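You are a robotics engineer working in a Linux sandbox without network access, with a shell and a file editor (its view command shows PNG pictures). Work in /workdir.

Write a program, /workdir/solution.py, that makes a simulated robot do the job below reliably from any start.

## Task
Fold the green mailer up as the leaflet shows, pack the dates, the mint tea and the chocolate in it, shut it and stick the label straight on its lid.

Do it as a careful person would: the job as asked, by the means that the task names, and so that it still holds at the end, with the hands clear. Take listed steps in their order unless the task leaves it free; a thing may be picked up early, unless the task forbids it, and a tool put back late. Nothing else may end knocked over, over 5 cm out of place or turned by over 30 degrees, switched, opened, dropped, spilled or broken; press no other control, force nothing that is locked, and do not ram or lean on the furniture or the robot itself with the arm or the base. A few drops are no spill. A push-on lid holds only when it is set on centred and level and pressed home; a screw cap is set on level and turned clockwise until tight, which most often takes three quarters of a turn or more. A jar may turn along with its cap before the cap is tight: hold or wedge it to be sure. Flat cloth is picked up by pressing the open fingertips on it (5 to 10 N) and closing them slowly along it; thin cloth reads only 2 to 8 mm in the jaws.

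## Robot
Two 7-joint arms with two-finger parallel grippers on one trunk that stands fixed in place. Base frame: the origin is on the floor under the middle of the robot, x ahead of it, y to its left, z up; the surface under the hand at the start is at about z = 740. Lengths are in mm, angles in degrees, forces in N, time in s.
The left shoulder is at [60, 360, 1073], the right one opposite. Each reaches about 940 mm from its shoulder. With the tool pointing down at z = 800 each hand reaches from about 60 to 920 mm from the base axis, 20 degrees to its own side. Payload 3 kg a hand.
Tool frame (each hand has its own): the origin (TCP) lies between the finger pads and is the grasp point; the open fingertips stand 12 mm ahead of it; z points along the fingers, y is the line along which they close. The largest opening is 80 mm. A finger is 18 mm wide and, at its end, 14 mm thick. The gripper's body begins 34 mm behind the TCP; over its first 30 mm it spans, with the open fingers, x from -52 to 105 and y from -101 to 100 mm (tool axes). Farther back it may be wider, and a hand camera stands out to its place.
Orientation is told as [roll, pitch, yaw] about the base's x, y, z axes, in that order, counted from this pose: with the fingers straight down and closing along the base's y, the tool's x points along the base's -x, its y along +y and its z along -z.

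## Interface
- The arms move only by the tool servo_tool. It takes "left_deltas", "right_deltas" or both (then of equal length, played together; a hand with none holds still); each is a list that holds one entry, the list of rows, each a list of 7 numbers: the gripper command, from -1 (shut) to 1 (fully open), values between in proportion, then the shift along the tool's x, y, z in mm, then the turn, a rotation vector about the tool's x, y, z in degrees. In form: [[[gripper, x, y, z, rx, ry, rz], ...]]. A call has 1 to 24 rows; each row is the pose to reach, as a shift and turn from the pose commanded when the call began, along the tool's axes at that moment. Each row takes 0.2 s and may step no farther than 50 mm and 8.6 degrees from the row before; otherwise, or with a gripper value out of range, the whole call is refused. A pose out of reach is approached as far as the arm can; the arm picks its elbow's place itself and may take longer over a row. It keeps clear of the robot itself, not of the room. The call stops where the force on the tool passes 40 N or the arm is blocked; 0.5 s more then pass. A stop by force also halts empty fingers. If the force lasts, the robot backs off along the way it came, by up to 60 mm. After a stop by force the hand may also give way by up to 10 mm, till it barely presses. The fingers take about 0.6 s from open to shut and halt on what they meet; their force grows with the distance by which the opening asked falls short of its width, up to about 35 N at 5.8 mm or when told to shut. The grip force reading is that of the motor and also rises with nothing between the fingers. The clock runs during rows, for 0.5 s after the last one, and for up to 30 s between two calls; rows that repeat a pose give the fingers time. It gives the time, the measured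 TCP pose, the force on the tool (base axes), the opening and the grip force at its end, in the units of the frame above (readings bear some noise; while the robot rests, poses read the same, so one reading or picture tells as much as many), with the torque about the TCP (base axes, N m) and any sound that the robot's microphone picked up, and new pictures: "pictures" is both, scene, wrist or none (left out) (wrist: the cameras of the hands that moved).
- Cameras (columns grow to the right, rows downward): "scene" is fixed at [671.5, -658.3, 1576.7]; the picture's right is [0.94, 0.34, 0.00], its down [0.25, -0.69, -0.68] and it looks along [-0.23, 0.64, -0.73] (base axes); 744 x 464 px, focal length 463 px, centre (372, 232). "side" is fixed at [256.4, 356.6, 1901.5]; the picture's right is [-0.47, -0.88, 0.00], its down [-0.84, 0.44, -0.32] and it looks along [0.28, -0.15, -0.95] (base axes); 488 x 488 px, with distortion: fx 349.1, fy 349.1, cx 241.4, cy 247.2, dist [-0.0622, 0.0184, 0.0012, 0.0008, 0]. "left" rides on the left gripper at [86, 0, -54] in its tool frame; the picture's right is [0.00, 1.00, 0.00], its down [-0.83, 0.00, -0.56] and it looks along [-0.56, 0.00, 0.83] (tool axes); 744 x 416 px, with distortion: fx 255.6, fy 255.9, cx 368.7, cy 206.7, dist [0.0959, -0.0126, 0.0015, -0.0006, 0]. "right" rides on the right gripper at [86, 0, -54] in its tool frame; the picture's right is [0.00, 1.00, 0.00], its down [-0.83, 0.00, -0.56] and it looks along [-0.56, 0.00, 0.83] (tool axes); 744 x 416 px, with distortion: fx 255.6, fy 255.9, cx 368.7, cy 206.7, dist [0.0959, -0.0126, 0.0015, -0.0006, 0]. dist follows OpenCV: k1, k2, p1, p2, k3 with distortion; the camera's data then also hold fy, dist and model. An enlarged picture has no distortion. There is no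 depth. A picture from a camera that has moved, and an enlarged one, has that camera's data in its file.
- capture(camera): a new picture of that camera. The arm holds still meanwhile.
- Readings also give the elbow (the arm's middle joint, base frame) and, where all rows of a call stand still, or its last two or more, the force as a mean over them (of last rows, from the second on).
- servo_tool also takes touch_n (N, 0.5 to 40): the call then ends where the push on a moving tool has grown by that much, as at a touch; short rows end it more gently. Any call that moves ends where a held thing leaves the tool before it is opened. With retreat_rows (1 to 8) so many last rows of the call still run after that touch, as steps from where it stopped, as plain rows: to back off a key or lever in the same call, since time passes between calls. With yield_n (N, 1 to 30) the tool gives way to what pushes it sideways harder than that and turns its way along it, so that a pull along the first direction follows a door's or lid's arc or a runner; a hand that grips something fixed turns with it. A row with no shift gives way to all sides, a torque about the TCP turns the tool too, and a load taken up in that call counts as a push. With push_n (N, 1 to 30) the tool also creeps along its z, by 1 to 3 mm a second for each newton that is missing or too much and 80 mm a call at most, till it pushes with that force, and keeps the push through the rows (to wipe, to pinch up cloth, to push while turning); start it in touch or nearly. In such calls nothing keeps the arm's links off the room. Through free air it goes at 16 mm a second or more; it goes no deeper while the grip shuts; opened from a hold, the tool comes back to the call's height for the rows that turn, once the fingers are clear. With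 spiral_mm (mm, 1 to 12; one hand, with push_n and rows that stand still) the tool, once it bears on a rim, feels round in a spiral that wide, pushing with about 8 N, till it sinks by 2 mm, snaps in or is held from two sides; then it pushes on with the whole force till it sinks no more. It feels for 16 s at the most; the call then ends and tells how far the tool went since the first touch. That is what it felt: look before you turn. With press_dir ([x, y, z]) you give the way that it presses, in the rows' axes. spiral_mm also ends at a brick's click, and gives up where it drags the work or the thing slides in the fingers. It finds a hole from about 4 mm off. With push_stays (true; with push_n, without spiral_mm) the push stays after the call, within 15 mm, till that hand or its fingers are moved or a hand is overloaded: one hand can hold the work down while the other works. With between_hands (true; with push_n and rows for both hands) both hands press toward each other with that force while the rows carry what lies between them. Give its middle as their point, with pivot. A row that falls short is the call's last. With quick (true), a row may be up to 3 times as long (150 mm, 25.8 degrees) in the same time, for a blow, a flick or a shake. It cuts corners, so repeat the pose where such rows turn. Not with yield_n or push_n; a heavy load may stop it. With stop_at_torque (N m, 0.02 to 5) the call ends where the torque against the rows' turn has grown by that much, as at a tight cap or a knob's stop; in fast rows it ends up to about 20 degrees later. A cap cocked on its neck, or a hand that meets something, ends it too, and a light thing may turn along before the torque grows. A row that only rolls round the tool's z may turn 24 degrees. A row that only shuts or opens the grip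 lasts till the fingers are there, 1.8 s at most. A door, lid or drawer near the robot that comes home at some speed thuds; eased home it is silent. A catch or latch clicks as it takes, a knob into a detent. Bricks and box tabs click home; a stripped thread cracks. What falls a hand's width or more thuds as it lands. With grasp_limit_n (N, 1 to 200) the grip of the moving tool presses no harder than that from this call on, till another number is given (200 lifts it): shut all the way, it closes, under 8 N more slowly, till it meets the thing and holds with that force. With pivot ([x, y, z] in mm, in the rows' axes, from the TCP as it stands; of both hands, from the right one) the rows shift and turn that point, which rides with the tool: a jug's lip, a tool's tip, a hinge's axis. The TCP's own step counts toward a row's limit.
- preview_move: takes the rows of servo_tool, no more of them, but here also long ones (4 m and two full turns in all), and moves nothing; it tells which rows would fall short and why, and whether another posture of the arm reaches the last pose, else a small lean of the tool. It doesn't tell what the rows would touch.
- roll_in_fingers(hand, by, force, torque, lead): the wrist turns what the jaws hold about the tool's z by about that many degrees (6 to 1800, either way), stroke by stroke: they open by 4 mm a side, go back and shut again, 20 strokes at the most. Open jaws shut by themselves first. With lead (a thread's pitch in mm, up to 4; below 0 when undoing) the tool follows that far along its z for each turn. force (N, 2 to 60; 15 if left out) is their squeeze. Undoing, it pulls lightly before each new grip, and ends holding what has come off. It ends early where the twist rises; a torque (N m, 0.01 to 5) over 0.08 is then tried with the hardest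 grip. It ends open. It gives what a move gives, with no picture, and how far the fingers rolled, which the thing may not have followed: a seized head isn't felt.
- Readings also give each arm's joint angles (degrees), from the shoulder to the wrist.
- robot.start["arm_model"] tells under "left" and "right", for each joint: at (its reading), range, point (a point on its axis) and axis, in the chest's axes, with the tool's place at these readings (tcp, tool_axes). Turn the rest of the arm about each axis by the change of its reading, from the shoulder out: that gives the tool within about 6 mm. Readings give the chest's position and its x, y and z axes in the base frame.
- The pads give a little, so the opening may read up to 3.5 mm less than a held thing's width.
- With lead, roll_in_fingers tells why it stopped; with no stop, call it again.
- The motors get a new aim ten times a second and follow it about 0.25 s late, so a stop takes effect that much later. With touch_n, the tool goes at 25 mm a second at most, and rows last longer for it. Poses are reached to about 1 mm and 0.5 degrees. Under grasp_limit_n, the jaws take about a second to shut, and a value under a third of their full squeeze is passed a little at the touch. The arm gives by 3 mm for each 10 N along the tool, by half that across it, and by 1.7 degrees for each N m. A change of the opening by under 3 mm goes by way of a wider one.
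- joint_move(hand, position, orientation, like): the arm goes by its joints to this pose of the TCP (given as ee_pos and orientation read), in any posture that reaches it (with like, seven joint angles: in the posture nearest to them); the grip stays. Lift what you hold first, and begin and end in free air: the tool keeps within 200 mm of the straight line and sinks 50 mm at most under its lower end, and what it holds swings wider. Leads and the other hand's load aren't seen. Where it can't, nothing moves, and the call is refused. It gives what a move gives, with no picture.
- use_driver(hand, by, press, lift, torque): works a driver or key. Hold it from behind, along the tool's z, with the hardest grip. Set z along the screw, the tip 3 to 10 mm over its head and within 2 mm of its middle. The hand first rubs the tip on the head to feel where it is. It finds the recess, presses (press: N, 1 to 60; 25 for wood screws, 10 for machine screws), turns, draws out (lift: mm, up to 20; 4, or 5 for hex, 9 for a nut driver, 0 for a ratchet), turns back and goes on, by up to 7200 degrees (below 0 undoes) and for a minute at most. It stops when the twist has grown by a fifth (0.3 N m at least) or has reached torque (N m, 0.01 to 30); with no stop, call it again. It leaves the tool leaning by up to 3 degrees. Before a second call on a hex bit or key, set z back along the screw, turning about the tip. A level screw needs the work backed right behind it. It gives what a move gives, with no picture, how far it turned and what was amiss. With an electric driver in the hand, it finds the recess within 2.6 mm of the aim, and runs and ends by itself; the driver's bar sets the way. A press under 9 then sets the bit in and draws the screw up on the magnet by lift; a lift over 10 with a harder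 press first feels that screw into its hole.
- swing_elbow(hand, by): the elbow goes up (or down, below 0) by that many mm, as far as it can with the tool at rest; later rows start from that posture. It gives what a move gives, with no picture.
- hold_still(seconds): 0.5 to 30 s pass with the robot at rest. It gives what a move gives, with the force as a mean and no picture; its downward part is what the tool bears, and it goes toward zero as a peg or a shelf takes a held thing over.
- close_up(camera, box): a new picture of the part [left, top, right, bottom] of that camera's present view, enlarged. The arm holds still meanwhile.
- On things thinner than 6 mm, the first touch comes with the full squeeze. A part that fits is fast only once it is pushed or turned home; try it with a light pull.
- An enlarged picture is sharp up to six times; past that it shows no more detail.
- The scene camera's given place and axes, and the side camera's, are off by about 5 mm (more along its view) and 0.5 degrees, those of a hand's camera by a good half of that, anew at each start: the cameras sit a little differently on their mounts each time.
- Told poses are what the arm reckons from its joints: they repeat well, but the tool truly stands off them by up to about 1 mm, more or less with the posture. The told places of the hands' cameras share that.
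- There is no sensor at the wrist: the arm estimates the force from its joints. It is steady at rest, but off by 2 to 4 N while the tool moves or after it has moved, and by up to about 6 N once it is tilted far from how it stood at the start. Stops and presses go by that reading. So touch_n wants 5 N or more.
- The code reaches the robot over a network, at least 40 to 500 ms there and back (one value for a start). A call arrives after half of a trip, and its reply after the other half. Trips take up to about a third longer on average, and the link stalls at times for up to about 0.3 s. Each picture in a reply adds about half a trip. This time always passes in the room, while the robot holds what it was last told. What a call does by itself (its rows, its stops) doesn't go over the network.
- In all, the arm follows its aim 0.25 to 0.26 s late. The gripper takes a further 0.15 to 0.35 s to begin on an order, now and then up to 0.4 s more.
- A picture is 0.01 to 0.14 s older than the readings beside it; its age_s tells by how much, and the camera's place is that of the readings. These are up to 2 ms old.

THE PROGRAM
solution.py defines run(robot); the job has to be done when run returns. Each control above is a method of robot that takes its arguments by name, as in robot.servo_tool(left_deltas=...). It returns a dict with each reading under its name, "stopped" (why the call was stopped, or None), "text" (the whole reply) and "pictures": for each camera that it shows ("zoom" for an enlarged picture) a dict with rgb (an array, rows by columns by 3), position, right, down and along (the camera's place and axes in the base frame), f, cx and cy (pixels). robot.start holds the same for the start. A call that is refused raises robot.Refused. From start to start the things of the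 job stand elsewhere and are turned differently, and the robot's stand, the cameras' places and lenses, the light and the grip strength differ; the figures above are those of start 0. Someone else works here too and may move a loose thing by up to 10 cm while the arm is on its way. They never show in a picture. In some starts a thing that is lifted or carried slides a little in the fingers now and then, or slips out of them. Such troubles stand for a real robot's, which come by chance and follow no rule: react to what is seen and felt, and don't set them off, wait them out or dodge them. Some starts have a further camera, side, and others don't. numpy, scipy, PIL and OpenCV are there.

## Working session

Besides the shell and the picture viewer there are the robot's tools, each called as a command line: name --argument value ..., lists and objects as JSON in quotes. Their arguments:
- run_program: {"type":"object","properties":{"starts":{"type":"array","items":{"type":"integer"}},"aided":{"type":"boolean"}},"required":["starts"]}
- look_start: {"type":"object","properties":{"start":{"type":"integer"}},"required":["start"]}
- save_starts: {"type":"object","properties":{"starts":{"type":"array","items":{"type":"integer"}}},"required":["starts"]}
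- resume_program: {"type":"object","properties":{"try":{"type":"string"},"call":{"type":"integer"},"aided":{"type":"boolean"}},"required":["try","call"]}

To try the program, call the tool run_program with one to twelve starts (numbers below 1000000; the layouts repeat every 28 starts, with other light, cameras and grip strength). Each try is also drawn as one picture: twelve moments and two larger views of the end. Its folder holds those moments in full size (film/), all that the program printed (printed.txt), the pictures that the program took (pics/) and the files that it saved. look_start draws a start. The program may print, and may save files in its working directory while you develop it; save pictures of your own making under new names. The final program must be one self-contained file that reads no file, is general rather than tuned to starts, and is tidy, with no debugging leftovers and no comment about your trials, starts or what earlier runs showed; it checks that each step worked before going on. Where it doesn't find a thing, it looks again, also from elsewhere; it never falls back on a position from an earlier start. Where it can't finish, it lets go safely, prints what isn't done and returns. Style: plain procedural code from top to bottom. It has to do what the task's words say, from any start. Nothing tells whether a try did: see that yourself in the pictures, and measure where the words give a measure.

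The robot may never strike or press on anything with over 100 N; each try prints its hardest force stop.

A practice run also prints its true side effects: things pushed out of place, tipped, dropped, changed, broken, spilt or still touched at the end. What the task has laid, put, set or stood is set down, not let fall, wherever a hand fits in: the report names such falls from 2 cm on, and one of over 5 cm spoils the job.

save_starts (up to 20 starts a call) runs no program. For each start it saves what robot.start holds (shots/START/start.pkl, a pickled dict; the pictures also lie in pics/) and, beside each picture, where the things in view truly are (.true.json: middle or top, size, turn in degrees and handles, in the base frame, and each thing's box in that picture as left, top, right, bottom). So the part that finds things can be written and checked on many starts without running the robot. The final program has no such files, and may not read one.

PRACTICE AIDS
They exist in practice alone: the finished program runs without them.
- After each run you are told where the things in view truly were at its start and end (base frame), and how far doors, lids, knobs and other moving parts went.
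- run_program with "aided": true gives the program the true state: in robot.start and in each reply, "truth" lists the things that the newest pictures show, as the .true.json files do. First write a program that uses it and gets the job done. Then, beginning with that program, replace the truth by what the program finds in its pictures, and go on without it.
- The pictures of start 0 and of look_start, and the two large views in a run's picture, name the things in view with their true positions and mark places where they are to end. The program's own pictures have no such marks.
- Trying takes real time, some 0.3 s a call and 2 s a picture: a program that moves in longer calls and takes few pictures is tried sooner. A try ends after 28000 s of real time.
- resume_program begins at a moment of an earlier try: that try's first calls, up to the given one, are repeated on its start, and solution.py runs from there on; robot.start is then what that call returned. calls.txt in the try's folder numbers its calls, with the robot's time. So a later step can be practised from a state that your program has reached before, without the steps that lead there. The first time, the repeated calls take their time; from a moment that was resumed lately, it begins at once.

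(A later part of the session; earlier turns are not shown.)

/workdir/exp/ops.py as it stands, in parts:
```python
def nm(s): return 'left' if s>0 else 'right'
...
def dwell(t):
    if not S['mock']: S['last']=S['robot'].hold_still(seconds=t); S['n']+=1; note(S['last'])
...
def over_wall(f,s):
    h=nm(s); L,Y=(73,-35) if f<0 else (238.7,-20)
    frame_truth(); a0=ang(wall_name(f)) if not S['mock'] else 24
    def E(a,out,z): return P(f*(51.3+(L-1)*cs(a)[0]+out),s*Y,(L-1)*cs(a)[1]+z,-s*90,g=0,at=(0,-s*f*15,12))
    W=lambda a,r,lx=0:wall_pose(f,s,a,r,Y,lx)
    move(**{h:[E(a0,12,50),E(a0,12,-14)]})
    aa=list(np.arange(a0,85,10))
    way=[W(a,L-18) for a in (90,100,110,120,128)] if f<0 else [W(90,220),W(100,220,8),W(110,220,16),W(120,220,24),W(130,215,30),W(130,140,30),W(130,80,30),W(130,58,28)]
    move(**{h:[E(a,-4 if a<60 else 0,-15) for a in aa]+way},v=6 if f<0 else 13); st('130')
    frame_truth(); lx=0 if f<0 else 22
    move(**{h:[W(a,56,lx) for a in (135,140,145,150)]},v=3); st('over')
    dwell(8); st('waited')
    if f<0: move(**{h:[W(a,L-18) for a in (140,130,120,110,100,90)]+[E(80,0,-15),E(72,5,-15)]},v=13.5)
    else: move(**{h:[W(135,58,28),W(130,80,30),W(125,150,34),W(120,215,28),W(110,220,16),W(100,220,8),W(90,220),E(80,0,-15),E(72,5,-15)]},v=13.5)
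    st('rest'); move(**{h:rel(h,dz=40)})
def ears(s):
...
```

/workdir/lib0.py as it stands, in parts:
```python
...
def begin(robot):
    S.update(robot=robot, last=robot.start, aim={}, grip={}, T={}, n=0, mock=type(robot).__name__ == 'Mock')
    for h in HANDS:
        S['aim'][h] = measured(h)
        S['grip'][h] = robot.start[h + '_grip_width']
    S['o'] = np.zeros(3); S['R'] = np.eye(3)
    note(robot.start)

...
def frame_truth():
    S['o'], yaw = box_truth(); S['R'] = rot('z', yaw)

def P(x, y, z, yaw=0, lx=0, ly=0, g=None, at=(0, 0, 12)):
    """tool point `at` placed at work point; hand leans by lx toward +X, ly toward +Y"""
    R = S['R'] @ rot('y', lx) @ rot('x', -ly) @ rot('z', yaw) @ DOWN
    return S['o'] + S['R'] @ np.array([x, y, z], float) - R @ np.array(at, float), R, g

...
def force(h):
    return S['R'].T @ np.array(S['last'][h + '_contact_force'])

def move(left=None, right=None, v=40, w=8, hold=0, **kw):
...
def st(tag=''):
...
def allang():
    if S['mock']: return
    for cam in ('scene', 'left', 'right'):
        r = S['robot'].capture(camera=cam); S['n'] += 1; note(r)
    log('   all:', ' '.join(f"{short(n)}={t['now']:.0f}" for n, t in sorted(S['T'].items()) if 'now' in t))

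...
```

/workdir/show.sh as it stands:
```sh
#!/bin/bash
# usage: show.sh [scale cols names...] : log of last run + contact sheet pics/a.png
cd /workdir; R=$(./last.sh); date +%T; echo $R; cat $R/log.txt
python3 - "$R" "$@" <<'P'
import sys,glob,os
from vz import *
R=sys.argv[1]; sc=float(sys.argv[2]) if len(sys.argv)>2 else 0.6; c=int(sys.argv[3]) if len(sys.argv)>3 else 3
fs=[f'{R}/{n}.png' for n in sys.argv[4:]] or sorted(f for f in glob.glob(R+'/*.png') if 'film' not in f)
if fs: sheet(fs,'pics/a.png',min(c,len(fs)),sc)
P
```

```bash
cd /workdir && cat model.py && cat chk.py && cat mock.py && cat vz.py && cat last.sh
```

```text
import numpy as np, cv2
from scipy.spatial.transform import Rotation as Rot
from scipy.spatial import ConvexHull, cKDTree
def rot(a,d): return Rot.from_euler(a,d,degrees=True).as_matrix()
def H(R=np.eye(3),p=(0,0,0)):
    T=np.eye(4); T[:3,:3]=R; T[:3,3]=p; return T
DH=[(0,333,0),(0,0,-90),(0,316,90),(82.5,0,90),(-82.5,384,-90),(0,0,90),(88,0,90)]
PRE=[H(rot('x',al))@H(p=(a,0,d)) for a,d,al in DH]
SG={'right':np.array([1,1,1,-1,1,-1,1.]),'left':np.array([-1,1,-1,-1,-1,-1,-1.])}
OFF=np.array([0,0,0,0,0,180,0.])
RANGE=np.array([[-164,164],[-99,99],[-164,164],[6,174],[-164,164],[-33,179],[-209,119.]])
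TOOL=H(rot('z',180),(0,0,207))
def fk(h,r):
    q=np.radians(SG[h]*r+OFF); T=H(p=(60,360 if h=='left' else -360,740)); out=[]
    for A,a in zip(PRE,q):
        c,s=np.cos(a),np.sin(a)
        T=T@A@np.array([[c,-s,0,0],[s,c,0,0],[0,0,1,0],[0,0,0,1]]); out.append(T)
    out.append(T@TOOL); return out
REST=np.array([0,0,0,130,0,50,0.])
def ik(h,r,p,R,it=25):
    r=np.array(r,float)
    for k in range(it):
        F=fk(h,r); T=F[-1]
        e=np.r_[(p-T[:3,3])/300,Rot.from_matrix(R@T[:3,:3].T).as_rotvec()]
        if k>1 and np.abs(e).max()<3e-4: break
        J=np.array([np.r_[np.cross(f[:3,2],T[:3,3]-f[:3,3])/300,f[:3,2]]*s for f,s in zip(F,SG[h])]).T
        Ji=J.T@np.linalg.inv(J@J.T+1e-3*np.eye(6))
        d=np.degrees(Ji@e)
        if k==0: d+=0.03*(np.eye(7)-Ji@J)@(REST-r)
        r=np.clip(r+np.clip(d,-15,15),RANGE[:,0],RANGE[:,1])
    return r,np.linalg.norm(e[:3])*300,np.degrees(np.linalg.norm(e[3:]))
def boxp(x,y,z): return np.array([[a,b,c] for a in x for b in y for c in z],float)
def cyl(c,ax,r,l0,l1,n=14):
    a=np.arange(n)*2*np.pi/n; i=[k for k in range(3) if k!=ax]; o=[]
    for l in (l0,l1):
        P=np.zeros((n,3)); P[:,i[0]]=r*np.cos(a); P[:,i[1]]=r*np.sin(a); P[:,ax]=l; o.append(P+c)
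    return np.vstack(o)
class Cv:
    def __init__(s,V,step=8):
        h=ConvexHull(V); s.V=np.asarray(V,float); s.F=h.simplices; s.N=h.equations[:,:3]; s.E=np.unique(h.equations.round(5),axis=0); pts=[]
        for f in s.F:
            A,B,C=s.V[f]; n=int(max(np.linalg.norm(A-B),np.linalg.norm(A-C),np.linalg.norm(B-C))/step*1.5)+1
            i,j=np.meshgrid(np.arange(n+1),np.arange(n+1)); m=i+j<=n
            pts.append(A+np.outer(i[m]/n,B-A)+np.outer(j[m]/n,C-A))
        P=np.vstack(pts); _,k=np.unique((P/step*1.3).round(),axis=0,return_index=True); s.P=np.vstack([P[k],s.V[h.vertices]])
        s.c=(s.V.max(0)+s.V.min(0))/2; s.r=np.linalg.norm(s.V-s.c,axis=1).max()
def dist(a,Ta,b,Tb,far=60):
    T=np.linalg.inv(Tb)@Ta
    d=np.linalg.norm(T[:3,:3]@a.c+T[:3,3]-b.c)-a.r-b.r
    if d>far: return d
    V=a.V@T[:3,:3].T+T[:3,3]; d=(V@b.E[:,:3].T+b.E[:,3]).min(0).max()
    if d>far: return d
    P=a.P@T[:3,:3].T+T[:3,3]; d1=(P@b.E[:,:3].T+b.E[:,3]).max(1).min()
    Q=(b.P-T[:3,3])@T[:3,:3]; d2=(Q@a.E[:,:3].T+a.E[:,3]).max(1).min()
    return min(d1,d2) if min(d1,d2)<3 else max(d1,d2)
Z=np.zeros(3)
FING=np.vstack([boxp((-6.5,6.5),(0,15),(12,)),boxp((-8.8,8.8),(0,15),(9.5,-6))])
FING2=np.vstack([boxp((-8.8,8.8),(8,15.5),(-6,)),boxp((-10.5,10.5),(11,26),(-23,-34))])
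CAM=boxp((-13,13),(-13,13),(-26,0))@rot('y',-34).T+[86,0,-54]+[0,0,-3]
HAND=dict(body=Cv(np.vstack([boxp((-16,16),(-97,97),(-34,)),boxp((-20,20),(-101,101),(-42,)),boxp((-21,21),(-100,100),(-100,)),boxp((-31,31),(-15,15),(-92,-100))]),6),
  blk=Cv(boxp((-52,-28),(-17,17),(-45,-80)),5),cam=Cv(CAM,5),
  stalk=Cv(np.vstack([boxp((28,),(-5,5),(-88,-98)),boxp((84,),(-5,5),(-66,-76))]),4),
  l7=Cv(np.vstack([cyl(Z,2,44,-107,-156),boxp((-20,20),(-92,),(-105,-135))])),plug=Cv(boxp((-8,8),(40,103),(-95,-126))))
FP=[Cv(FING,3),Cv(FING*[1,-1,1],3),Cv(FING2,3),Cv(FING2*[1,-1,1],3)]
LINK=[('l4',3,Cv(np.vstack([cyl(Z,2,55,-55,105),cyl(np.array([-82.5,0,0]),1,55,40,124)]),14)),
 ('l5a',4,Cv(np.vstack([cyl(Z,2,55,-260,-215),boxp((-30,30),(60,112),(-120,))]),12)),
 ('l5b',4,Cv(np.vstack([boxp((-30,30),(60,112),(-120,)),cyl(Z,1,50,45,100),cyl(Z,1,32,100,128)]),10)),
 ('l6',5,Cv(np.vstack([cyl(Z,2,48,-44,50),cyl(np.array([88,0,0]),1,44,-51,78)]),10))]
def hand_parts(T,g):
    return [(n,c,T) for n,c in HAND.items()]+[(n,c,T@H(p=(0,s*g/2,0))) for n,c,s in zip(('tip+','tip-','fin+','fin-'),FP,(1,-1,1,-1))]
def arm_parts(h,r,g):
    F=fk(h,r); return hand_parts(F[-1],g)+[(n,c,F[i]) for n,i,c in LINK]
def pairs(A,B,lim,far=60):
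    o=[(round(float(d),1),a[0],b[0]) for a in A for b in B for d in [dist(a[1],a[2],b[1],b[2],far)] if d<lim]
    return sorted(o)
def slab(poly): return Cv(np.array([[x,y,z] for x,y in poly for z in (0,3)]),4)
def rect(x0,x1,y0,y1): return [(x0,y0),(x1,y0),(x1,y1),(x0,y1)]
PAN={'B':(None,None,None,slab(rect(-51.3,51.3,-103,103))),
 'FW':('B',(-51.3,0),(0,1),slab(rect(-124.3,-51.3,-100,100))),'BW':('B',(51.3,0),(0,-1),slab(rect(51.3,124.3,-100,100))),
 'L':('BW',(124.3,0),(0,-1),slab(rect(124.3,223.6,-92,92))),
 'TF':('L',(223.6,0),(0,-1),slab([(223.6,87),(223.6,-87),(270,87),(270,-87),(284,81),(284,-81),(290,67),(290,-67)]))}
for k,s in (('L',1),('R',-1)):
    m=lambda P:[(x,s*y) for x,y in P]
    ear=[(54.5,100),(122,100),(120.5,123),(106,146.5),(58,146.5),(54.5,143)]
    PAN[k+'FE']=('FW',(0,s*100),(s,0),slab(m([(-x,y) for x,y in ear])))
    PAN[k+'BE']=('BW',(0,s*100),(s,0),slab(m(ear)))
    PAN[k+'LW']=('L',(0,s*92),(s,0),slab(m([(126.5,92),(128,104),(134,119),(146,137),(168,155.5),(195,155.5),(217,92)])))
    PAN[k+'OW']=('B',(0,s*103),(s,0),slab(m(rect(-52.5,52.5,103,176))))
    PAN[k+'WT']=(k+'OW',(0,s*176),(s,0),slab(m(rect(-48.5,48.5,176,183))))
    PAN[k+'IW']=(k+'WT',(0,s*183),(s,0),slab(m([(-48.5,183),(48.5,183),(45.5,253),(-45.5,253)])))
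def box_parts(T,A):
    Ts={}
    for n,(par,p,ax,c) in PAN.items():
        if par is None: Ts[n]=T; continue
        p=np.array([p[0],p[1],1.5]); R=Rot.from_rotvec(np.array([ax[0],ax[1],0.])*np.radians(A.get(n,0))).as_matrix()
        Ts[n]=Ts[par]@H(R,p-R@p)
    return [(n,PAN[n][3],Ts[n]) for n in PAN]
def lowest(parts): return min(((c.V@T[2,:3]+T[2,3]).min()-740,n) for n,c,T in parts if not n.startswith('tip'))
def draw(parts,c,az,el,size=420,span=520):
    R=rot('z',az)@rot('y',el); f,l,u=R.T; im=np.full((size,size,3),255,np.uint8); zb=np.full((size,size),1e9)
    for n,cv,T in parts:
        V=cv.V@T[:3,:3].T+T[:3,3]-c; Q=np.c_[size/2-V@l*size/span,size/2-V@u*size/span,V@f]
        col=np.array((60,170,90) if n in PAN else (90,90,90) if n[:3] in('cam','blk','sta','tip') else (230,200,120) if n[0]=='_' else (215,215,230))
        for fa,N in zip(cv.F,cv.N@T[:3,:3].T):
            if N@f>-1e-3: continue
            m=np.zeros((size,size),np.uint8); cv2.fillConvexPoly(m,Q[fa,:2].round().astype(np.int32),1); y,x=np.nonzero(m)
            try: k=np.linalg.solve(np.c_[Q[fa,:2],np.ones(3)],Q[fa,2])
            except Exception: continue
            z=np.clip(k[0]*x+k[1]*y+k[2],Q[fa,2].min(),Q[fa,2].max()); ok=z<zb[y,x]; zb[y[ok],x[ok]]=z[ok]; im[y[ok],x[ok]]=col*(0.65+0.35*N@np.array([-.4,.35,.85]))
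    return im
import os,sys
os.makedirs('/tmp/mock',exist_ok=True); os.chdir('/tmp/mock'); sys.path.insert(0,'/workdir')
exec(open('/workdir/lib0.py').read())
import model as M
S['o']=np.array([500,-20,740.]); S['R']=np.eye(3)
Q={'left':np.array([-20,0,0,130,0,50,-20.]),'right':np.array([20,0,0,130,0,50,20.])}
def chk(h,pose,A,tag='',skip=(),lim=10):
    p,R,g=pose
    T0=M.fk(h,Q[h])[-1]; rv=Rot.from_matrix(T0[:3,:3].T@R).as_rotvec()
    for s in np.linspace(0,1,8)[1:]: Q[h],ep,er=M.ik(h,Q[h],T0[:3,3]*(1-s)+s*p,T0[:3,:3]@Rot.from_rotvec(rv*s).as_matrix())
    parts=M.arm_parts(h,Q[h],g or 0); B=M.box_parts(M.H(S['R'],S['o']),A)
    o=[x for x in M.pairs(parts,B,lim) if not (x[1][:3] in('tip','fin') and x[2] in skip)]
    lo=M.lowest(parts)
    print(tag,'q',Q[h].round().astype(int).tolist(),'ERR%.0f'%(ep+er) if ep+er>1 else '','low %.0f %s'%lo,' '.join('%s/%s:%.0f'%(b,c,a) for a,b,c in o[:5]))
    return parts+B
"""kinematic dry run of solution.py: reach, arm-arm and table clearance.  usage: mock.py start|rundir:call"""
import sys,pickle,json,glob,os,runpy
from model import *
DOWN=np.diag([-1.,1,-1])
class Mock:
    class Refused(Exception): pass
    mock=True
    def __init__(s,a):
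        if ':' in a:
            d,n=a.split(':'); rows=[json.loads(l) for l in open(glob.glob(f'/workdir/runs/{d}*')[0]+'/trace.jsonl')]
            T={}
            for r in rows:
                if r['n']<=int(n):
                    s.start=r
                    t=r.get('truth') or []
                    for x in (t['things'] if isinstance(t,dict) else t): T[x['name']]=x
        else:
            s.start=pickle.load(open(f'/workdir/shots/{a}/start.pkl','rb')); T={}
            for f in glob.glob(f'/workdir/shots/{a}/pics/*.true.json'):
                for t in json.load(open(f))['things']: T[t['name']]=t
        s.start['truth']=list(T.values()); s.n=0; s.t=0
        s.q={h:np.array(s.start[h+'_joint angles']) for h in SG}; s.g={h:s.start[h+'_grip_width'] for h in SG}
        s.aim={h:(np.array(s.start[h+'_ee_pos']),rot('xyz',s.start[h+'_orientation'])@DOWN) for h in SG}
    def reply(s,stop=None):
        r=dict(stopped=stop,text='',clock=s.t,truth=s.start['truth'],pictures={})
        for h in SG:
            r[h+'_ee_pos']=s.aim[h][0].tolist(); r[h+'_orientation']=Rot.from_matrix(s.aim[h][1]@DOWN).as_euler('xyz',degrees=True).tolist()
            r[h+'_contact_force']=[0,0,0]; r[h+'_ft_torque']=[0,0,0]; r[h+'_grip_width']=s.g[h]; r[h+'_joint angles']=s.q[h].tolist(); r[h+'_grasp_force']=0
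        return r
    def servo_tool(s,left_deltas=None,right_deltas=None,**kw):
        s.n+=1; D={h:d[0] for h,d in (('left',left_deltas),('right',right_deltas)) if d}; a0=dict(s.aim); best=(99,); low=(99,); err=(0,); lim=(99,)
        n=len(list(D.values())[0])
        if 'touch_n' in kw: n=(n+1)//2
        for i in range(n):
            for h,d in D.items():
                r=np.array(d[i]); pr=np.array(d[i-1]) if i else np.zeros(7)
                assert np.linalg.norm(r[1:4]-pr[1:4])<=50.01*(3 if kw.get('quick') else 1)
                s.aim[h]=(a0[h][0]+a0[h][1]@r[1:4],a0[h][1]@Rot.from_rotvec(r[4:],degrees=True).as_matrix()); s.g[h]=(r[0]+1)*40
                s.q[h],ep,er=ik(h,s.q[h],*s.aim[h]); err=max(err,(round(ep+er,1),h,i))
                m=np.minimum(s.q[h]-RANGE[:,0],RANGE[:,1]-s.q[h]); m[3]=min(m[3],s.q[h][3]-32); lim=min(lim,(round(m.min()),h,'j%d'%(m.argmin()+1)))
            if i%2==0 or i==n-1:
                A,B=[arm_parts(h,s.q[h],s.g[h]) for h in ('left','right')]
                p=pairs(A,B,45,45)
                if p: best=min(best,p[0]+(i,))
                low=min(low,lowest(A)+('L',),lowest(B)+('R',))
        s.t+=n*.2+.8
        m=''
        if best[0]<35: m+=f' arms{best}'
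        if low[0]<8: m+=f' table({low[0]:.0f},{low[1]},{low[2]})'
        if err[0]>1: m+=f' SHORT{err}'
        if lim[0]<6: m+=f' limit{lim}'
        if m:
            import traceback
            print(s.n,'line',[f.lineno for f in traceback.extract_stack() if 'solution' in f.filename][:-1],m.replace('np.float64',''))
        return s.reply('touch' if 'touch_n' in kw else None)
if __name__=='__main__':
    os.makedirs('/tmp/mock',exist_ok=True); os.chdir('/tmp/mock')
    m=Mock(sys.argv[1]); runpy.run_path('/workdir/solution.py')['run'](m); print('calls',m.n,'time',round(m.t))
import numpy as np, json, cv2
from PIL import Image
def load(p):
    d=json.load(open(p+'.json')); d={k:(np.array(v) if isinstance(v,list) else v) for k,v in d.items()}
    d['rgb']=np.array(Image.open(p+'.png').convert('RGB')); return d
def proj(c,P):
    Q=(np.asarray(P,float)-c['position'])@np.array([c['right'],c['down'],c['along']]).T
    z=np.maximum(Q[...,2],1e-3); x=Q[...,0]/z; y=Q[...,1]/z
    if 'dist' in c:
        k1,k2,p1,p2,k3=c['dist']; r=x*x+y*y; r=np.minimum(r,4); s=1+k1*r+k2*r*r
        x,y=x*s+2*p1*x*y+p2*(r+2*x*x),y*s+p1*(r+2*y*y)+2*p2*x*y
    return np.stack([c['f']*x+c['cx'],c.get('fy',c['f'])*y+c['cy']],-1)
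def mosaic(cs,P):
    acc=np.zeros(P.shape); W=np.zeros(P.shape[:2])+1e-9
    for c in cs:
        uv=(proj(c,P)-0.5).astype(np.float32); h,w=c['rgb'].shape[:2]
        im=cv2.remap(c['rgb'],uv[...,0],uv[...,1],cv2.INTER_CUBIC)
        wt=np.clip(np.minimum(np.minimum(uv[...,0],w-1-uv[...,0]),np.minimum(uv[...,1],h-1-uv[...,1])),0,None)**4
        acc+=im*wt[...,None]; W+=wt
    return (acc/W[...,None]).clip(0,255).astype(np.uint8)
def sheet(files,out,cols=2,scale=1):
    ims=[Image.open(f).convert('RGB') for f in files]
    ims=[i.resize((int(i.width*scale),int(i.height*scale)),Image.LANCZOS) for i in ims]
    w=max(i.width for i in ims); h=max(i.height for i in ims)
    W=Image.new('RGB',(w*cols,h*((len(ims)+cols-1)//cols)))
    from PIL import ImageDraw
    for k,i in enumerate(ims):
        ImageDraw.Draw(i).text((3,3),files[k].split('/')[-1][:-4],fill=(255,0,0))
        W.paste(i,(w*(k%cols),h*(k//cols)))
    W.save(out)
ls -d /workdir/runs/* | sort | tail -${1:-1}
```

View /workdir/pics/leaf.png

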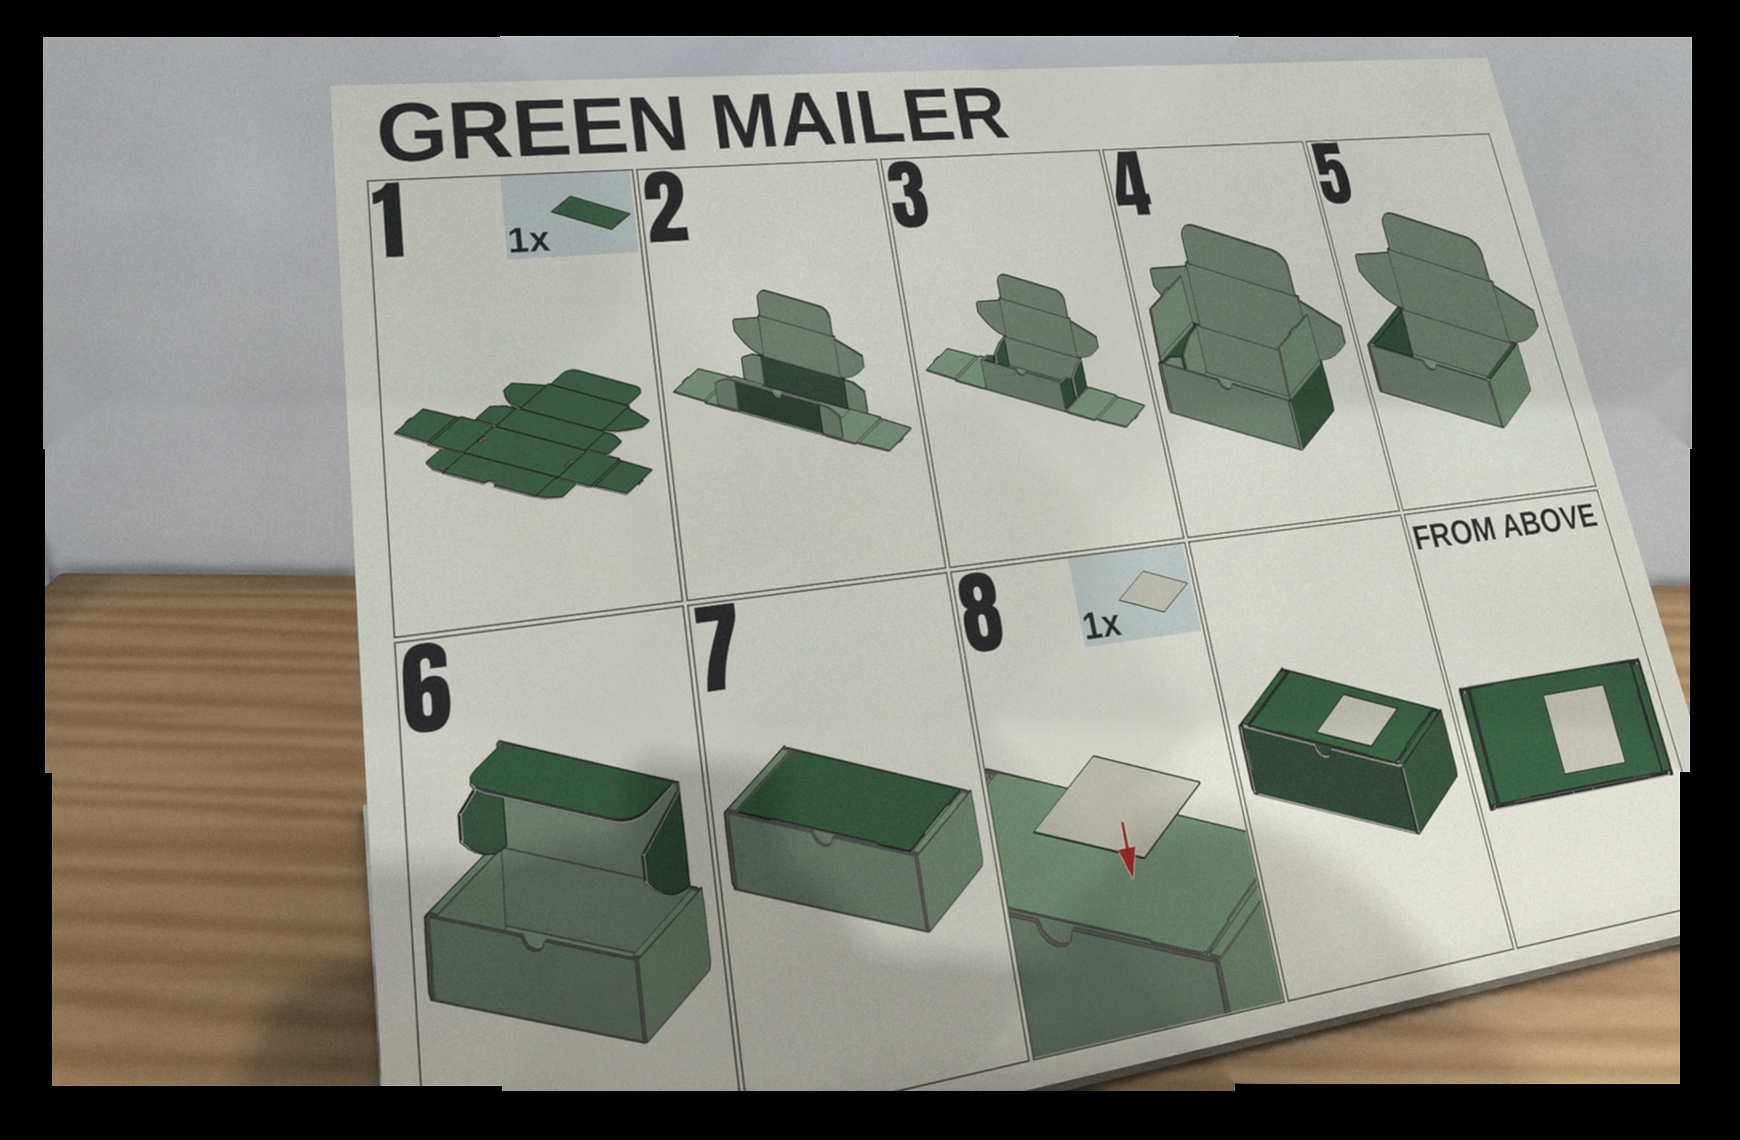

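View /workdir/start0/pics/000_scene.png

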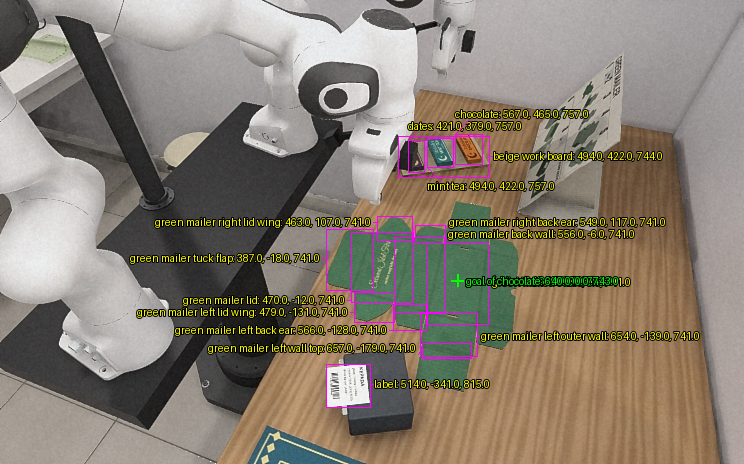

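```bash
cd /workdir && ./show.sh 0.8 2 && python3 - <<'P'
import json,glob
rows=[json.loads(l) for l in open(glob.glob('runs/035*')[0]+'/trace.jsonl')]
r=rows[-1]
print([k for k in r])
t=r['truth']; t=t['things'] if isinstance(t,dict) else t
for x in t[:30]:
    if 'mailer' in x['name']: print(x)
P
```

```text
13:24:40
/workdir/runs/035_start5
[5] pinch t=223 L[-5.3,218.7,79.5] F[1,1,1] g30 R[-50.5,-60.8,43.9] F[-5,-7,19] g3 box[0,-1,2] y-90 t0 BW=77 FW=91 LBE=76 LFE=82 RBE=-6 RFE=-8
[6] lifted t=225 R[-53.0,-59.2,75.7] F[1,-3,0] g3 box[-9,0,18] y-90 t17 FW=81
[7] under t=229 L[-29.9,247.7,9.9] F[1,2,2] g0 BW=76 LOW=3
[11] down t=234 L[-29.8,243.7,28.4] F[0,-1,0] g0 R[-52.1,-59.5,43.7] F[0,-5,19] g3 box[-1,0,2] y-90 t0 BW=75 FW=90 LIW=5 LOW=11 LWT=6
[12] 40 t=236 L[-30.0,212.4,82.3] F[2,2,-1] g0 R[-52.4,-59.5,43.7] F[-5,-7,20] g3 box[-1,1,1] y-90 t0 LFE=84 LIW=9 LOW=33 LWT=10
[13] 78 t=239 L[-30.2,135.9,124.4] F[0,3,-2] g0 R[-52.0,-59.5,43.6] F[-2,-4,16] g3 LBE=84 LFE=88 LIW=7 LLW=5 LOW=73 LWT=7
[15] rest t=245 L[-29.6,259.3,82.5] F[0,1,0] g0 LIW=1 LOW=36 LWT=1
[18] 90 t=257 L[-18.4,159.6,131.8] F[1,2,0] g80 R[-50.6,-60.7,43.4] F[0,-5,19] g3 box[1,-1,1] y-90 t0 LIW=8 LOW=83 LWT=9
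   all: BW=74 FW=90 LBE=84 LFE=89 LIW=8 LLW=5 LOW=83 LWT=9 L=0 RBE=-6 RFE=-8 RIW=0 RLW=-0 ROW=0 RWT=0
[23] phi t=264 L[-17.9,103.1,66.8] F[3,2,2] g80 R[-50.3,-60.5,43.4] F[-4,-6,16] g3 BW=74 LBE=90 LFE=90 LIW=55 LOW=90 LWT=56
[24] z55 g78 t=266 L[-12.2,99.7,55.0] F[0,1,2] g80 R[-50.2,-60.4,43.3] F[-1,-8,19] g3 LIW=52 LOW=88 LWT=71
[25] z45 g66 t=267 L[-11.9,99.6,45.0] F[1,-2,1] g66 LIW=65 LWT=74
[26] z38 g50 t=269 L[-11.7,100.1,38.6] F[1,0,3] g50 R[-50.2,-60.2,43.3] F[-2,-7,16] g3 LIW=80 LWT=72
[27] z34 g35 t=270 L[-11.9,99.5,34.1] F[0,-2,0] g36 LIW=92 LWT=70
[28] z34 g20 t=272 L[-11.7,99.3,34.2] F[0,-4,3] g20 box[1,0,1] y-90 t0 LIW=102 LWT=69
[29] z34 g11 t=274 L[-12.1,99.5,34.3] F[1,-3,1] g11 R[-50.0,-59.7,43.2] F[1,-4,18] g3 LIW=109 LOW=90 LWT=68
[30] z30 g11 t=275 L[-11.5,99.5,32.2] F[1,-2,6] g11 BW=73 LIW=110 LWT=67
[31] z27 g11 t=276 L[-11.2,99.5,32.1] F[-2,-1,13] g11
[32] z27 g0 t=278 L[-11.0,100.5,31.8] F[-1,2,12] g9 LIW=112 LWT=68
[33] open t=280 L[-12.2,100.0,33.5] F[0,-1,-1] g40 LIW=99 LWT=60
[34] up t=282 L[-12.3,100.4,129.2] F[2,-1,0] g40 R[-50.2,-59.4,43.1] F[0,-2,14] g3 LBE=76 LFE=86 LIW=65 LOW=50 LWT=40
   all: BW=72 FW=90 LBE=76 LFE=86 LIW=65 LLW=4 LOW=50 LWT=40 L=0 RBE=-6 RFE=-8 RIW=0 RLW=-0 ROW=0 RWT=0
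['n', 'stopped', 'clock', 'left_ee_pos', 'left_orientation', 'left_contact_force', 'left_ft_torque', 'left_grip_width', 'left_grasp_force', 'left_joint angles', 'left_elbow', 'right_ee_pos', 'right_orientation', 'right_contact_force', 'right_still pressing with', 'right_ft_torque', 'right_grip_width', 'right_grasp_force', 'right_joint angles', 'right_elbow', "left joints allow a turn about the tool's z of", 'chest position', 'chest axes', 'stops so far', 'truth']
{'name': 'green mailer', 'centre': [456.0, 23.0, 742.0], 'size': [206.0, 103.0, 3.0], 'yaw': -90.0, 'tilt': 0, 'foot_top_z': [740.0, 743.0]}
{'name': 'green mailer inside', 'top': [460.0, 23.0, 743.0], 'size': [162.0, 76.0], 'yaw': -90.0}
{'name': 'green mailer front wall', 'centre': [405.0, 23.0, 778.0], 'moves': 'turns', 'axis': [0.0, 1.0, 0.0], 'pivot': [405.0, 23.0, 741.0], 'now': 90.1, 'shut_open': [90.0, 0.0]}
{'name': 'green mailer right front ear', 'centre': [402.0, -99.0, 776.0], 'handles': [[399.0, -116.0, 773.0]], 'moves': 'turns', 'axis': [0.0, 0.0, 1.0], 'pivot': [405.0, -76.0, 779.0], 'now': -8.1, 'shut_open': [90.0, 0.0]}
{'name': 'green mailer left inner wall', 'centre': [456.0, 141.0, 819.0], 'handles': [[456.0, 115.0, 831.0]], 'moves': 'turns', 'axis': [1.0, 0.0, 0.0], 'pivot': [456.0, 173.0, 804.0], 'now': 65.0, 'shut_open': [90.0, 0.0]}
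{'name': 'green mailer left wall top', 'centre': [456.0, 173.0, 801.0], 'moves': 'turns', 'axis': [1.0, 0.0, 0.0], 'pivot': [456.0, 173.0, 798.0], 'now': 39.8, 'shut_open': [90.0, 0.0]}
{'name': 'green mailer left lid wing', 'centre': [543.0, 142.0, 858.0], 'handles': [[544.0, 171.0, 867.0]], 'moves': 'turns', 'axis': [0.3, 0.0, 0.95], 'pivot': [545.0, 115.0, 857.0], 'now': 4.5, 'shut_open': [90.0, 0.0]}
{'name': 'green mailer left front ear', 'centre': [428.0, 125.0, 776.0], 'handles': [[444.0, 126.0, 773.0]], 'moves': 'turns', 'axis': [0.0, 0.0, -1.0], 'pivot': [405.0, 123.0, 779.0], 'now': 86.3, 'shut_open': [90.0, 0.0]}
{'name': 'green mailer right outer wall', 'centre': [456.0, -117.0, 742.0], 'moves': 'turns', 'axis': [-1.0, 0.0, 0.0], 'pivot': [456.0, -80.0, 741.0], 'now': 0.0, 'shut_open': [90.0, 0.0]}
{'name': 'green mailer left back ear', 'centre': [498.0, 129.0, 782.0], 'handles': [[481.0, 133.0, 783.0]], 'moves': 'turns', 'axis': [0.31, 0.0, 0.95], 'pivot': [519.0, 123.0, 777.0], 'now': 76.0, 'shut_open': [90.0, 0.0]}
{'name': 'green mailer left outer wall', 'centre': [456.0, 150.0, 770.0], 'moves': 'turns', 'axis': [1.0, 0.0, 0.0], 'pivot': [456.0, 127.0, 742.0], 'now': 50.3, 'shut_open': [90.0, 0.0]}
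{'name': 'green mailer back wall', 'centre': [519.0, 23.0, 776.0], 'moves': 'turns', 'axis': [0.0, -1.0, 0.0], 'pivot': [508.0, 23.0, 742.0], 'now': 71.9, 'shut_open': [90.0, 0.0]}
```

View /workdir/pics/a.png

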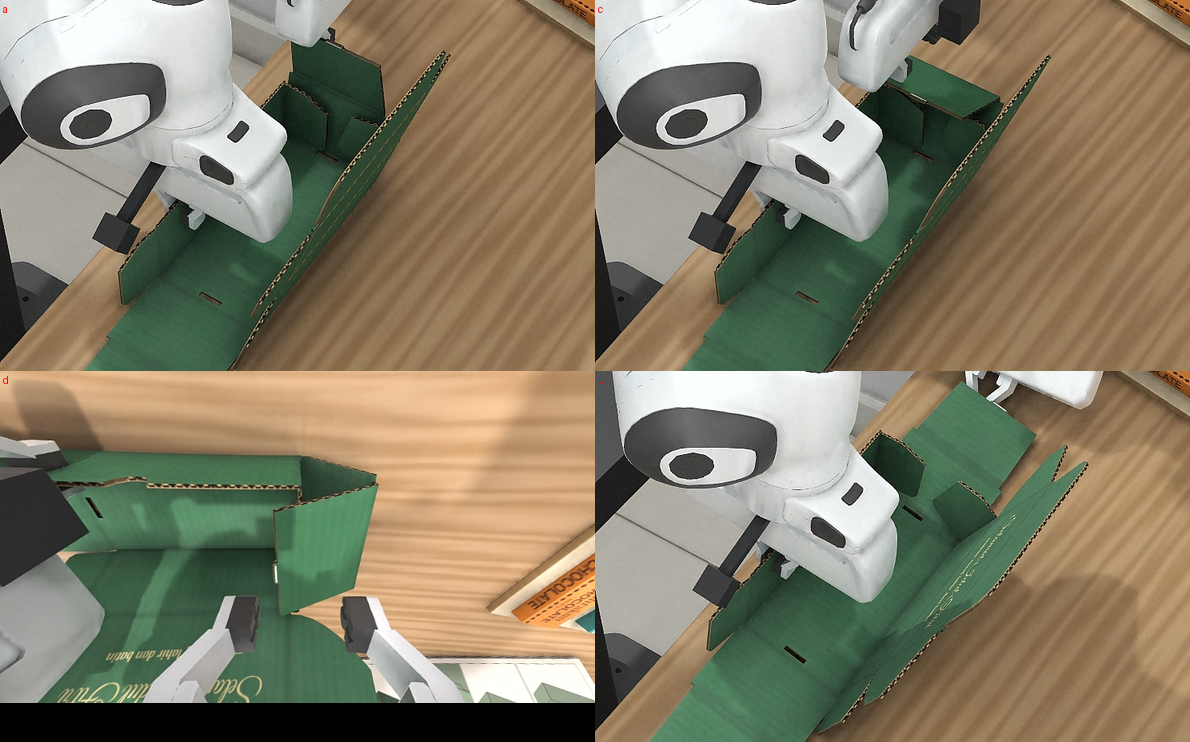

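```bash
cd /workdir && grep -E "130|over|waited|rest" runs/032_start5/log.txt | cut -c1-190 | head -14; cat runs/033_start5/log.txt | cut -c1-200 | head -14
python3 - <<'P'
s=open('exp/ops.py').read()
s=s.replace("""    move(**{h:[W(a,56,lx) for a in (135,140,145,150)]},v=3); st('over')
    dwell(8); st('waited')
""","""    move(**{h:[W(a,64,lx) for a in (132,136,140,145,150)]},v=3); st('over')
    for a in range(153,175,3):
        move(**{h:W(a,64,lx)},v=1,hold=5); st(f'a{a}')
        if np.linalg.norm(force(h))>29: break
    dwell(6); st('waited')
""").replace("W(130,58,28)]","W(130,64,28)]").replace("[W(a,L-18) for a in (140,130,120,110,100,90)]","[W(150,64),W(140,64)]+[W(a,L-18) for a in (130,120,110,100,90)]").replace("[W(135,58,28),","[W(148,64,22),W(135,64,28),")
open('exp/ops.py','w').write(s)
P
cat > exp/e20.py <<'E'
def run(robot):
    begin(robot); frame_truth(); s=1; h=nm(s); k=nm(-s)
    over_wall(-1,s)
    move(**{h:[P(-50,0,160,-s*90),P(250,0,170,-s*90)]})
    over_wall(1,s)
    move(**{h:[P(100,s*270,270,-s*90),P(-30,s*230,150,0,g=80)]}); allang()
    ears(s)
E
cat lib0.py exp/ops.py exp/e20.py > solution.py
```

```text
[15] rest t=40 L[224.9,131.2,58.4] F[-1,0,-1] g0 BW=11 LLW=4 L=-1
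[21] rest t=58 L[225.1,131.1,59.3] F[1,0,-3] g0 R[-19.0,-125.9,4.7] F[-7,-6,28] g80 BW=13 LLW=5 L=-1
[27] rest t=76 L[-148.9,43.1,32.0] F[2,1,-1] g0 box[8,0,1] y-88 t0 FW=18
[36] 130 t=99 L[-33.0,-36.6,46.1] F[-2,-1,3] g0 R[3.8,-208.6,4.0] F[-4,0,28] g72 box[5,0,1] y-89 t0 FW=124
[37] over t=102 L[-20.3,-36.2,34.3] F[-10,2,16] g0 R[2.8,-208.4,4.1] F[0,2,26] g72 box[3,0,1] y-90 t0 FW=142 LFE=-9 RFE=-9
[38] waited t=111 L[-18.5,-36.6,32.4] F[-5,0,9] g0 FW=146 LFE=-21 RFE=-21
[39] rest t=113 L[-92.5,-35.5,53.8] F[1,1,1] g0 FW=86 LFE=-8 RFE=-8
[45] 130 t=135 L[30.3,-19.6,39.3] F[0,1,1] g0 R[3.1,-208.3,4.1] F[-4,0,29] g72 box[-2,0,1] y-89 t0 BW=127 L=1
[46] over t=137 L[22.9,-20.2,29.5] F[9,2,14] g0 R[1.4,-208.3,4.1] F[-3,1,29] g72 BW=140 LBE=-6 RBE=-6
[47] waited t=146 L[21.2,-20.1,27.4] F[6,1,9] g0 BW=144 LBE=-18 RBE=-18
[49] rest t=154 L[145.9,-19.0,211.5] F[-2,0,0] g0 BW=84 RBE=-6
[59] over t=178 L[-23.2,125.8,31.5] F[2,0,-1] g80
[60] rest t=181 L[-10.8,184.5,34.0] F[1,-1,1] g80
[66] over t=200 L[22.7,125.7,32.1] F[0,1,0] g80 BW=74
[4] bent t=171 L[-19.7,126.7,12.1] F[-1,8,1] g12 R[1.6,-208.5,4.2] F[-4,1,27] g72 box[0,0,2] y-89 t0 BW=84 FW=90 LBE=-6 LFE=53 RBE=-6 RFE=-8
   ! 5 stopped in row 3 (left hand): the held thing left the tool; the commanded pose is now the measured one
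[5] rest t=172 L[-19.8,136.3,11.8] F[1,2,2] g9 FW=89 LFE=44
[7] bent t=179 L[19.8,125.8,11.0] F[0,7,0] g12 R[1.7,-208.5,4.2] F[-2,-2,26] g72 FW=87 LBE=54 LFE=25
   ! 8 stopped in row 3 (left hand): the held thing left the tool; the commanded pose is now the measured one
[8] rest t=180 L[20.1,137.2,11.9] F[0,1,1] g10 box[2,0,2] y-90 t0 LBE=46
[10] 90 t=185 L[-0.3,106.3,11.5] F[2,4,0] g30 BW=81 FW=84 LBE=90 LFE=92
[12] over t=192 L[-0.4,83.3,10.9] F[0,4,-1] g30 box[2,-1,2] y-90 t0 LBE=130 LFE=140
[14] rest t=196 L[-0.6,219.3,79.4] F[1,1,0] g30 BW=79 FW=81 LBE=76 LFE=82
   all: BW=79 FW=81 LBE=76 LFE=82 LIW=-0 LLW=5 LOW=0 LWT=-0 L=1 RBE=-6 RFE=-8 RIW=1 RLW=-0 ROW=-0 RWT=-1 TF=1
[22] hold t=209 L[-5.5,218.8,79.5] F[0,1,0] g30 R[-24.7,-125.7,4.6] F[-8,-8,28] g80 box[0,0,1] y-90 t0
[25] down t=216 L[-20.4,224.0,3.4] F[-2,1,4] g75 R[-24.4,-125.6,4.6] F[-7,-4,24] g80
[26] pre t=223 L[-20.5,225.6,2.8] F[-1,6,2] g56 R[-24.3,-125.6,4.6] F[-7,-5,27] g80
[27] 10 t=225 L[-21.1,221.9,28.6] F[0,1,0] g48
```

resume_program --try "032_start5" --call 33 --aided true

```text
start 5: the program ran to its end; ended at 237 s after 52 calls; force stops 1, the hardest at 40 N; side effects: parcel label is still touched; parcel right inner is still touched; picture: runs/036_start5/film.png
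truly, at the start (base frame, mm): green mailer middle [445.0, 16.0, 741.0], turned -88.0 degrees; dates middle [592.0, 603.0, 757.0], turned -13.0 degrees; green mailer inside top [449.0, 16.0, 743.0], turned -88.0 degrees; mint tea middle [573.0, 520.0, 757.0], turned -13.0 degrees; chocolate middle [553.0, 438.0, 757.0], turned -13.0 degrees; label middle [482.0, -319.0, 815.0], turned -104.0 degrees; green mailer back wall middle [533.0, 19.0, 741.0], turned to -0.0 degrees (shut 90.0, open 0.0); green mailer lid middle [619.0, 22.0, 741.0], turned to -0.0 degrees (shut 90.0, open 0.0); green mailer right back ear middle [535.0, -104.0, 741.0], turned to 0.0 degrees (shut 90.0, open 0.0); green mailer right lid wing middle [622.0, -97.0, 741.0], turned to 0.0 degrees (shut 90.0, open 0.0); green mailer left back ear middle [527.0, 142.0, 741.0], turned to 0.0 degrees (shut 90.0, open 0.0); green mailer right outer wall middle [449.0, -124.0, 741.0], turned to -0.0 degrees (shut 90.0, open 0.0); green mailer left lid wing middle [614.0, 141.0, 741.0], turned to 0.0 degrees (shut 90.0, open 0.0); green mailer front wall middle [357.0, 13.0, 741.0], turned to -0.0 degrees (shut 90.0, open 0.0); green mailer left outer wall middle [440.0, 156.0, 741.0], turned to -0.0 degrees (shut 90.0, open 0.0); green mailer tuck flap middle [702.0, 25.0, 741.0], turned to -0.0 degrees (shut 90.0, open 0.0)
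truly, at the end (base frame, mm): green mailer middle [453.0, 23.0, 742.0], turned -89.0 degrees; dates middle [592.0, 603.0, 757.0], turned -13.0 degrees; green mailer inside top [457.0, 23.0, 743.0], turned -89.0 degrees; mint tea middle [573.0, 520.0, 757.0], turned -13.0 degrees; chocolate middle [553.0, 438.0, 757.0], turned -13.0 degrees; label middle [482.0, -323.0, 804.0], turned -104.0 degrees; green mailer right inner wall middle [457.0, -196.0, 741.0], turned to 0.7 degrees (shut 90.0, open 0.0); green mailer right wall top middle [457.0, -157.0, 741.0], turned to -0.7 degrees (shut 90.0, open 0.0); green mailer right outer wall middle [456.0, -117.0, 742.0], turned to -0.0 degrees (shut 90.0, open 0.0); green mailer left inner wall middle [450.0, 241.0, 742.0], turned to -0.0 degrees (shut 90.0, open 0.0); green mailer left wall top middle [450.0, 203.0, 742.0], turned to -0.0 degrees (shut 90.0, open 0.0); green mailer right back ear middle [520.0, -93.0, 778.0], turned to -42.5 degrees (shut 90.0, open 0.0); green mailer right front ear middle [383.0, -95.0, 774.0], turned to -45.0 degrees (shut 90.0, open 0.0); green mailer left outer wall middle [451.0, 163.0, 742.0], turned to 0.0 degrees (shut 90.0, open 0.0); green mailer left lid wing middle [502.0, 142.0, 863.0], turned to 2.7 degrees (shut 90.0, open 0.0); green mailer left back ear middle [516.0, 140.0, 778.0], turned to -44.1 degrees (shut 90.0, open 0.0)
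truly, parts that move: green mailer back wall turns from 90 (shut) to 0 (open) degrees: -0 at the start, -0 to 161.6 on the way, 98.4 at the end; green mailer lid turns from 90 (shut) to 0 (open) degrees: -0 at the start, -31.2 to 12.2 on the way, -11.3 at the end; green mailer right back ear turns from 90 (shut) to 0 (open) degrees: 0 at the start, -75.6 to 0 on the way, -42.5 at the end; green mailer right lid wing turns from 90 (shut) to 0 (open) degrees: 0 at the start, 0 to 0 on the way, -0 at the end; green mailer left back ear turns from 90 (shut) to 0 (open) degrees: 0 at the start, -76.9 to 0 on the way, -44.1 at the end; green mailer right outer wall turns from 90 (shut) to 0 (open) degrees: -0 at the start, -0 to 0.4 on the way, -0 at the end; green mailer left lid wing turns from 90 (shut) to 0 (open) degrees: 0 at the start, 0 to 16.8 on the way, 2.7 at the end; green mailer front wall turns from 90 (shut) to 0 (open) degrees: -0 at the start, -0 to 163.5 on the way, 81.4 at the end
```

```bash
cd /workdir && ./show.sh | cut -c1-200
```

```text
13:31:30
/workdir/runs/036_start5
[3] 130 t=99 L[-33.9,-35.7,45.9] F[-3,-1,3] g0 R[3.3,-208.3,4.0] F[-4,1,27] g72 box[4,0,1] y-89 t0 BW=14 FW=123
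[4] over t=103 L[-14.8,-35.1,38.3] F[-10,1,16] g0 box[2,0,1] y-89 t0 FW=143 LFE=-10 RFE=-10
[5] a153 t=105 L[-11.8,-35.3,34.2] F[-7,2,12] g0 FW=148 LFE=-25 RFE=-25
[6] a156 t=108 L[-10.7,-35.3,31.8] F[-8,3,11] g0 FW=150 LFE=-32 RFE=-32
[7] a159 t=110 L[-8.6,-35.3,28.8] F[-7,3,12] g0 FW=154 LFE=-45 RFE=-45
[8] a162 t=113 L[-6.4,-35.4,24.4] F[-2,2,9] g0 FW=159 LFE=-64 RFE=-64
[9] a165 t=116 L[-5.5,-35.3,21.8] F[-2,1,11] g0 FW=161 LFE=-72 RFE=-72
[10] a168 t=118 L[-4.8,-35.3,20.0] F[-6,2,15] g0 FW=162 LFE=-76 RFE=-76
[11] a171 t=121 L[-4.5,-35.5,18.9] F[-8,4,18] g0 LFE=-78 RFE=-78
[12] a174 t=123 L[-3.9,-35.5,17.6] F[-9,4,23] g0 box[3,0,1] y-89 t0 FW=164
[13] waited t=130 L[-3.7,-35.7,17.7] F[-10,5,27] g0
[14] rest t=133 L[-93.0,-34.7,53.6] F[3,1,0] g0 FW=98 LFE=-45 RFE=-45
[20] 130 t=154 L[25.0,-19.6,43.1] F[2,1,1] g0 R[0.6,-208.4,4.1] F[-3,0,29] g72 box[-2,0,2] y-89 t0 BW=128
[21] over t=157 L[15.8,-19.4,34.3] F[8,2,16] g0 R[2.5,-208.4,4.1] F[-3,1,29] g72 BW=141 FW=96 LBE=-8 RBE=-8
[22] a153 t=160 L[13.0,-19.4,30.5] F[6,3,14] g0 BW=146 FW=85 LBE=-20 L=-2 RBE=-20
[23] a156 t=162 L[11.5,-19.4,28.5] F[7,4,16] g0 BW=148 FW=81 LBE=-28 L=-3 RBE=-28
[24] a159 t=165 L[10.4,-19.5,27.0] F[5,6,22] g0 BW=150 LBE=-33 L=-7 RBE=-33
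[25] a162 t=168 L[9.6,-19.4,24.9] F[3,7,26] g0 BW=152 LBE=-42 L=-11 RBE=-42
[26] a165 t=170 L[8.1,-19.8,22.8] F[1,7,26] g0 BW=155 LBE=-53 L=-18 RBE=-53
[27] a168 t=173 L[7.0,-19.5,19.8] F[2,7,26] g0 BW=159 LBE=-66 L=-26 RBE=-66
[28] a171 t=175 L[6.2,-19.7,18.2] F[0,8,32] g0 BW=161 LBE=-73 L=-30 RBE=-73
[29] waited t=182 LBE=-76 RBE=-76
[31] rest t=190 L[144.8,-19.6,211.4] F[1,0,-1] g0 R[2.4,-208.7,4.1] F[-1,-2,27] g72 BW=97 LLW=3 L=-11 RBE=-42
   all: BW=97 FW=81 LBE=-76 LFE=-45 LIW=-0 LLW=3 LOW=0 LWT=-0 L=-11 RBE=-42 RFE=-45 RIW=1 RLW=-0 ROW=-0 RWT=-1 TF=1
[39] bent t=209 L[-20.0,123.0,11.6] F[0,1,0] g9 R[2.4,-208.6,4.1] F[-4,-2,28] g72 LBE=-42
[40] rest t=211 L[-10.4,158.5,11.5] F[1,1,0] g9
[42] bent t=217 L[20.2,123.2,11.5] F[1,0,0] g10
[43] rest t=220 L[9.6,158.1,11.7] F[0,-1,1] g80
[45] 90 t=224 L[0.4,106.4,11.6] F[0,1,0] g30 LBE=-46
[47] over t=232 L[-0.3,83.6,11.5] F[2,3,0] g30 box[-1,0,2] y-89 t0 LBE=-77 LFE=-71
[49] rest t=235 L[-0.2,220.6,80.5] F[0,0,-1] g30 BW=95 LBE=-44
   all: BW=95 FW=81 LBE=-44 LFE=-71 LIW=-0 LLW=3 LOW=0 LWT=-0 L=-11 RBE=-42 RFE=-45 RIW=1 RLW=-0 ROW=-0 RWT=-1 TF=1
```

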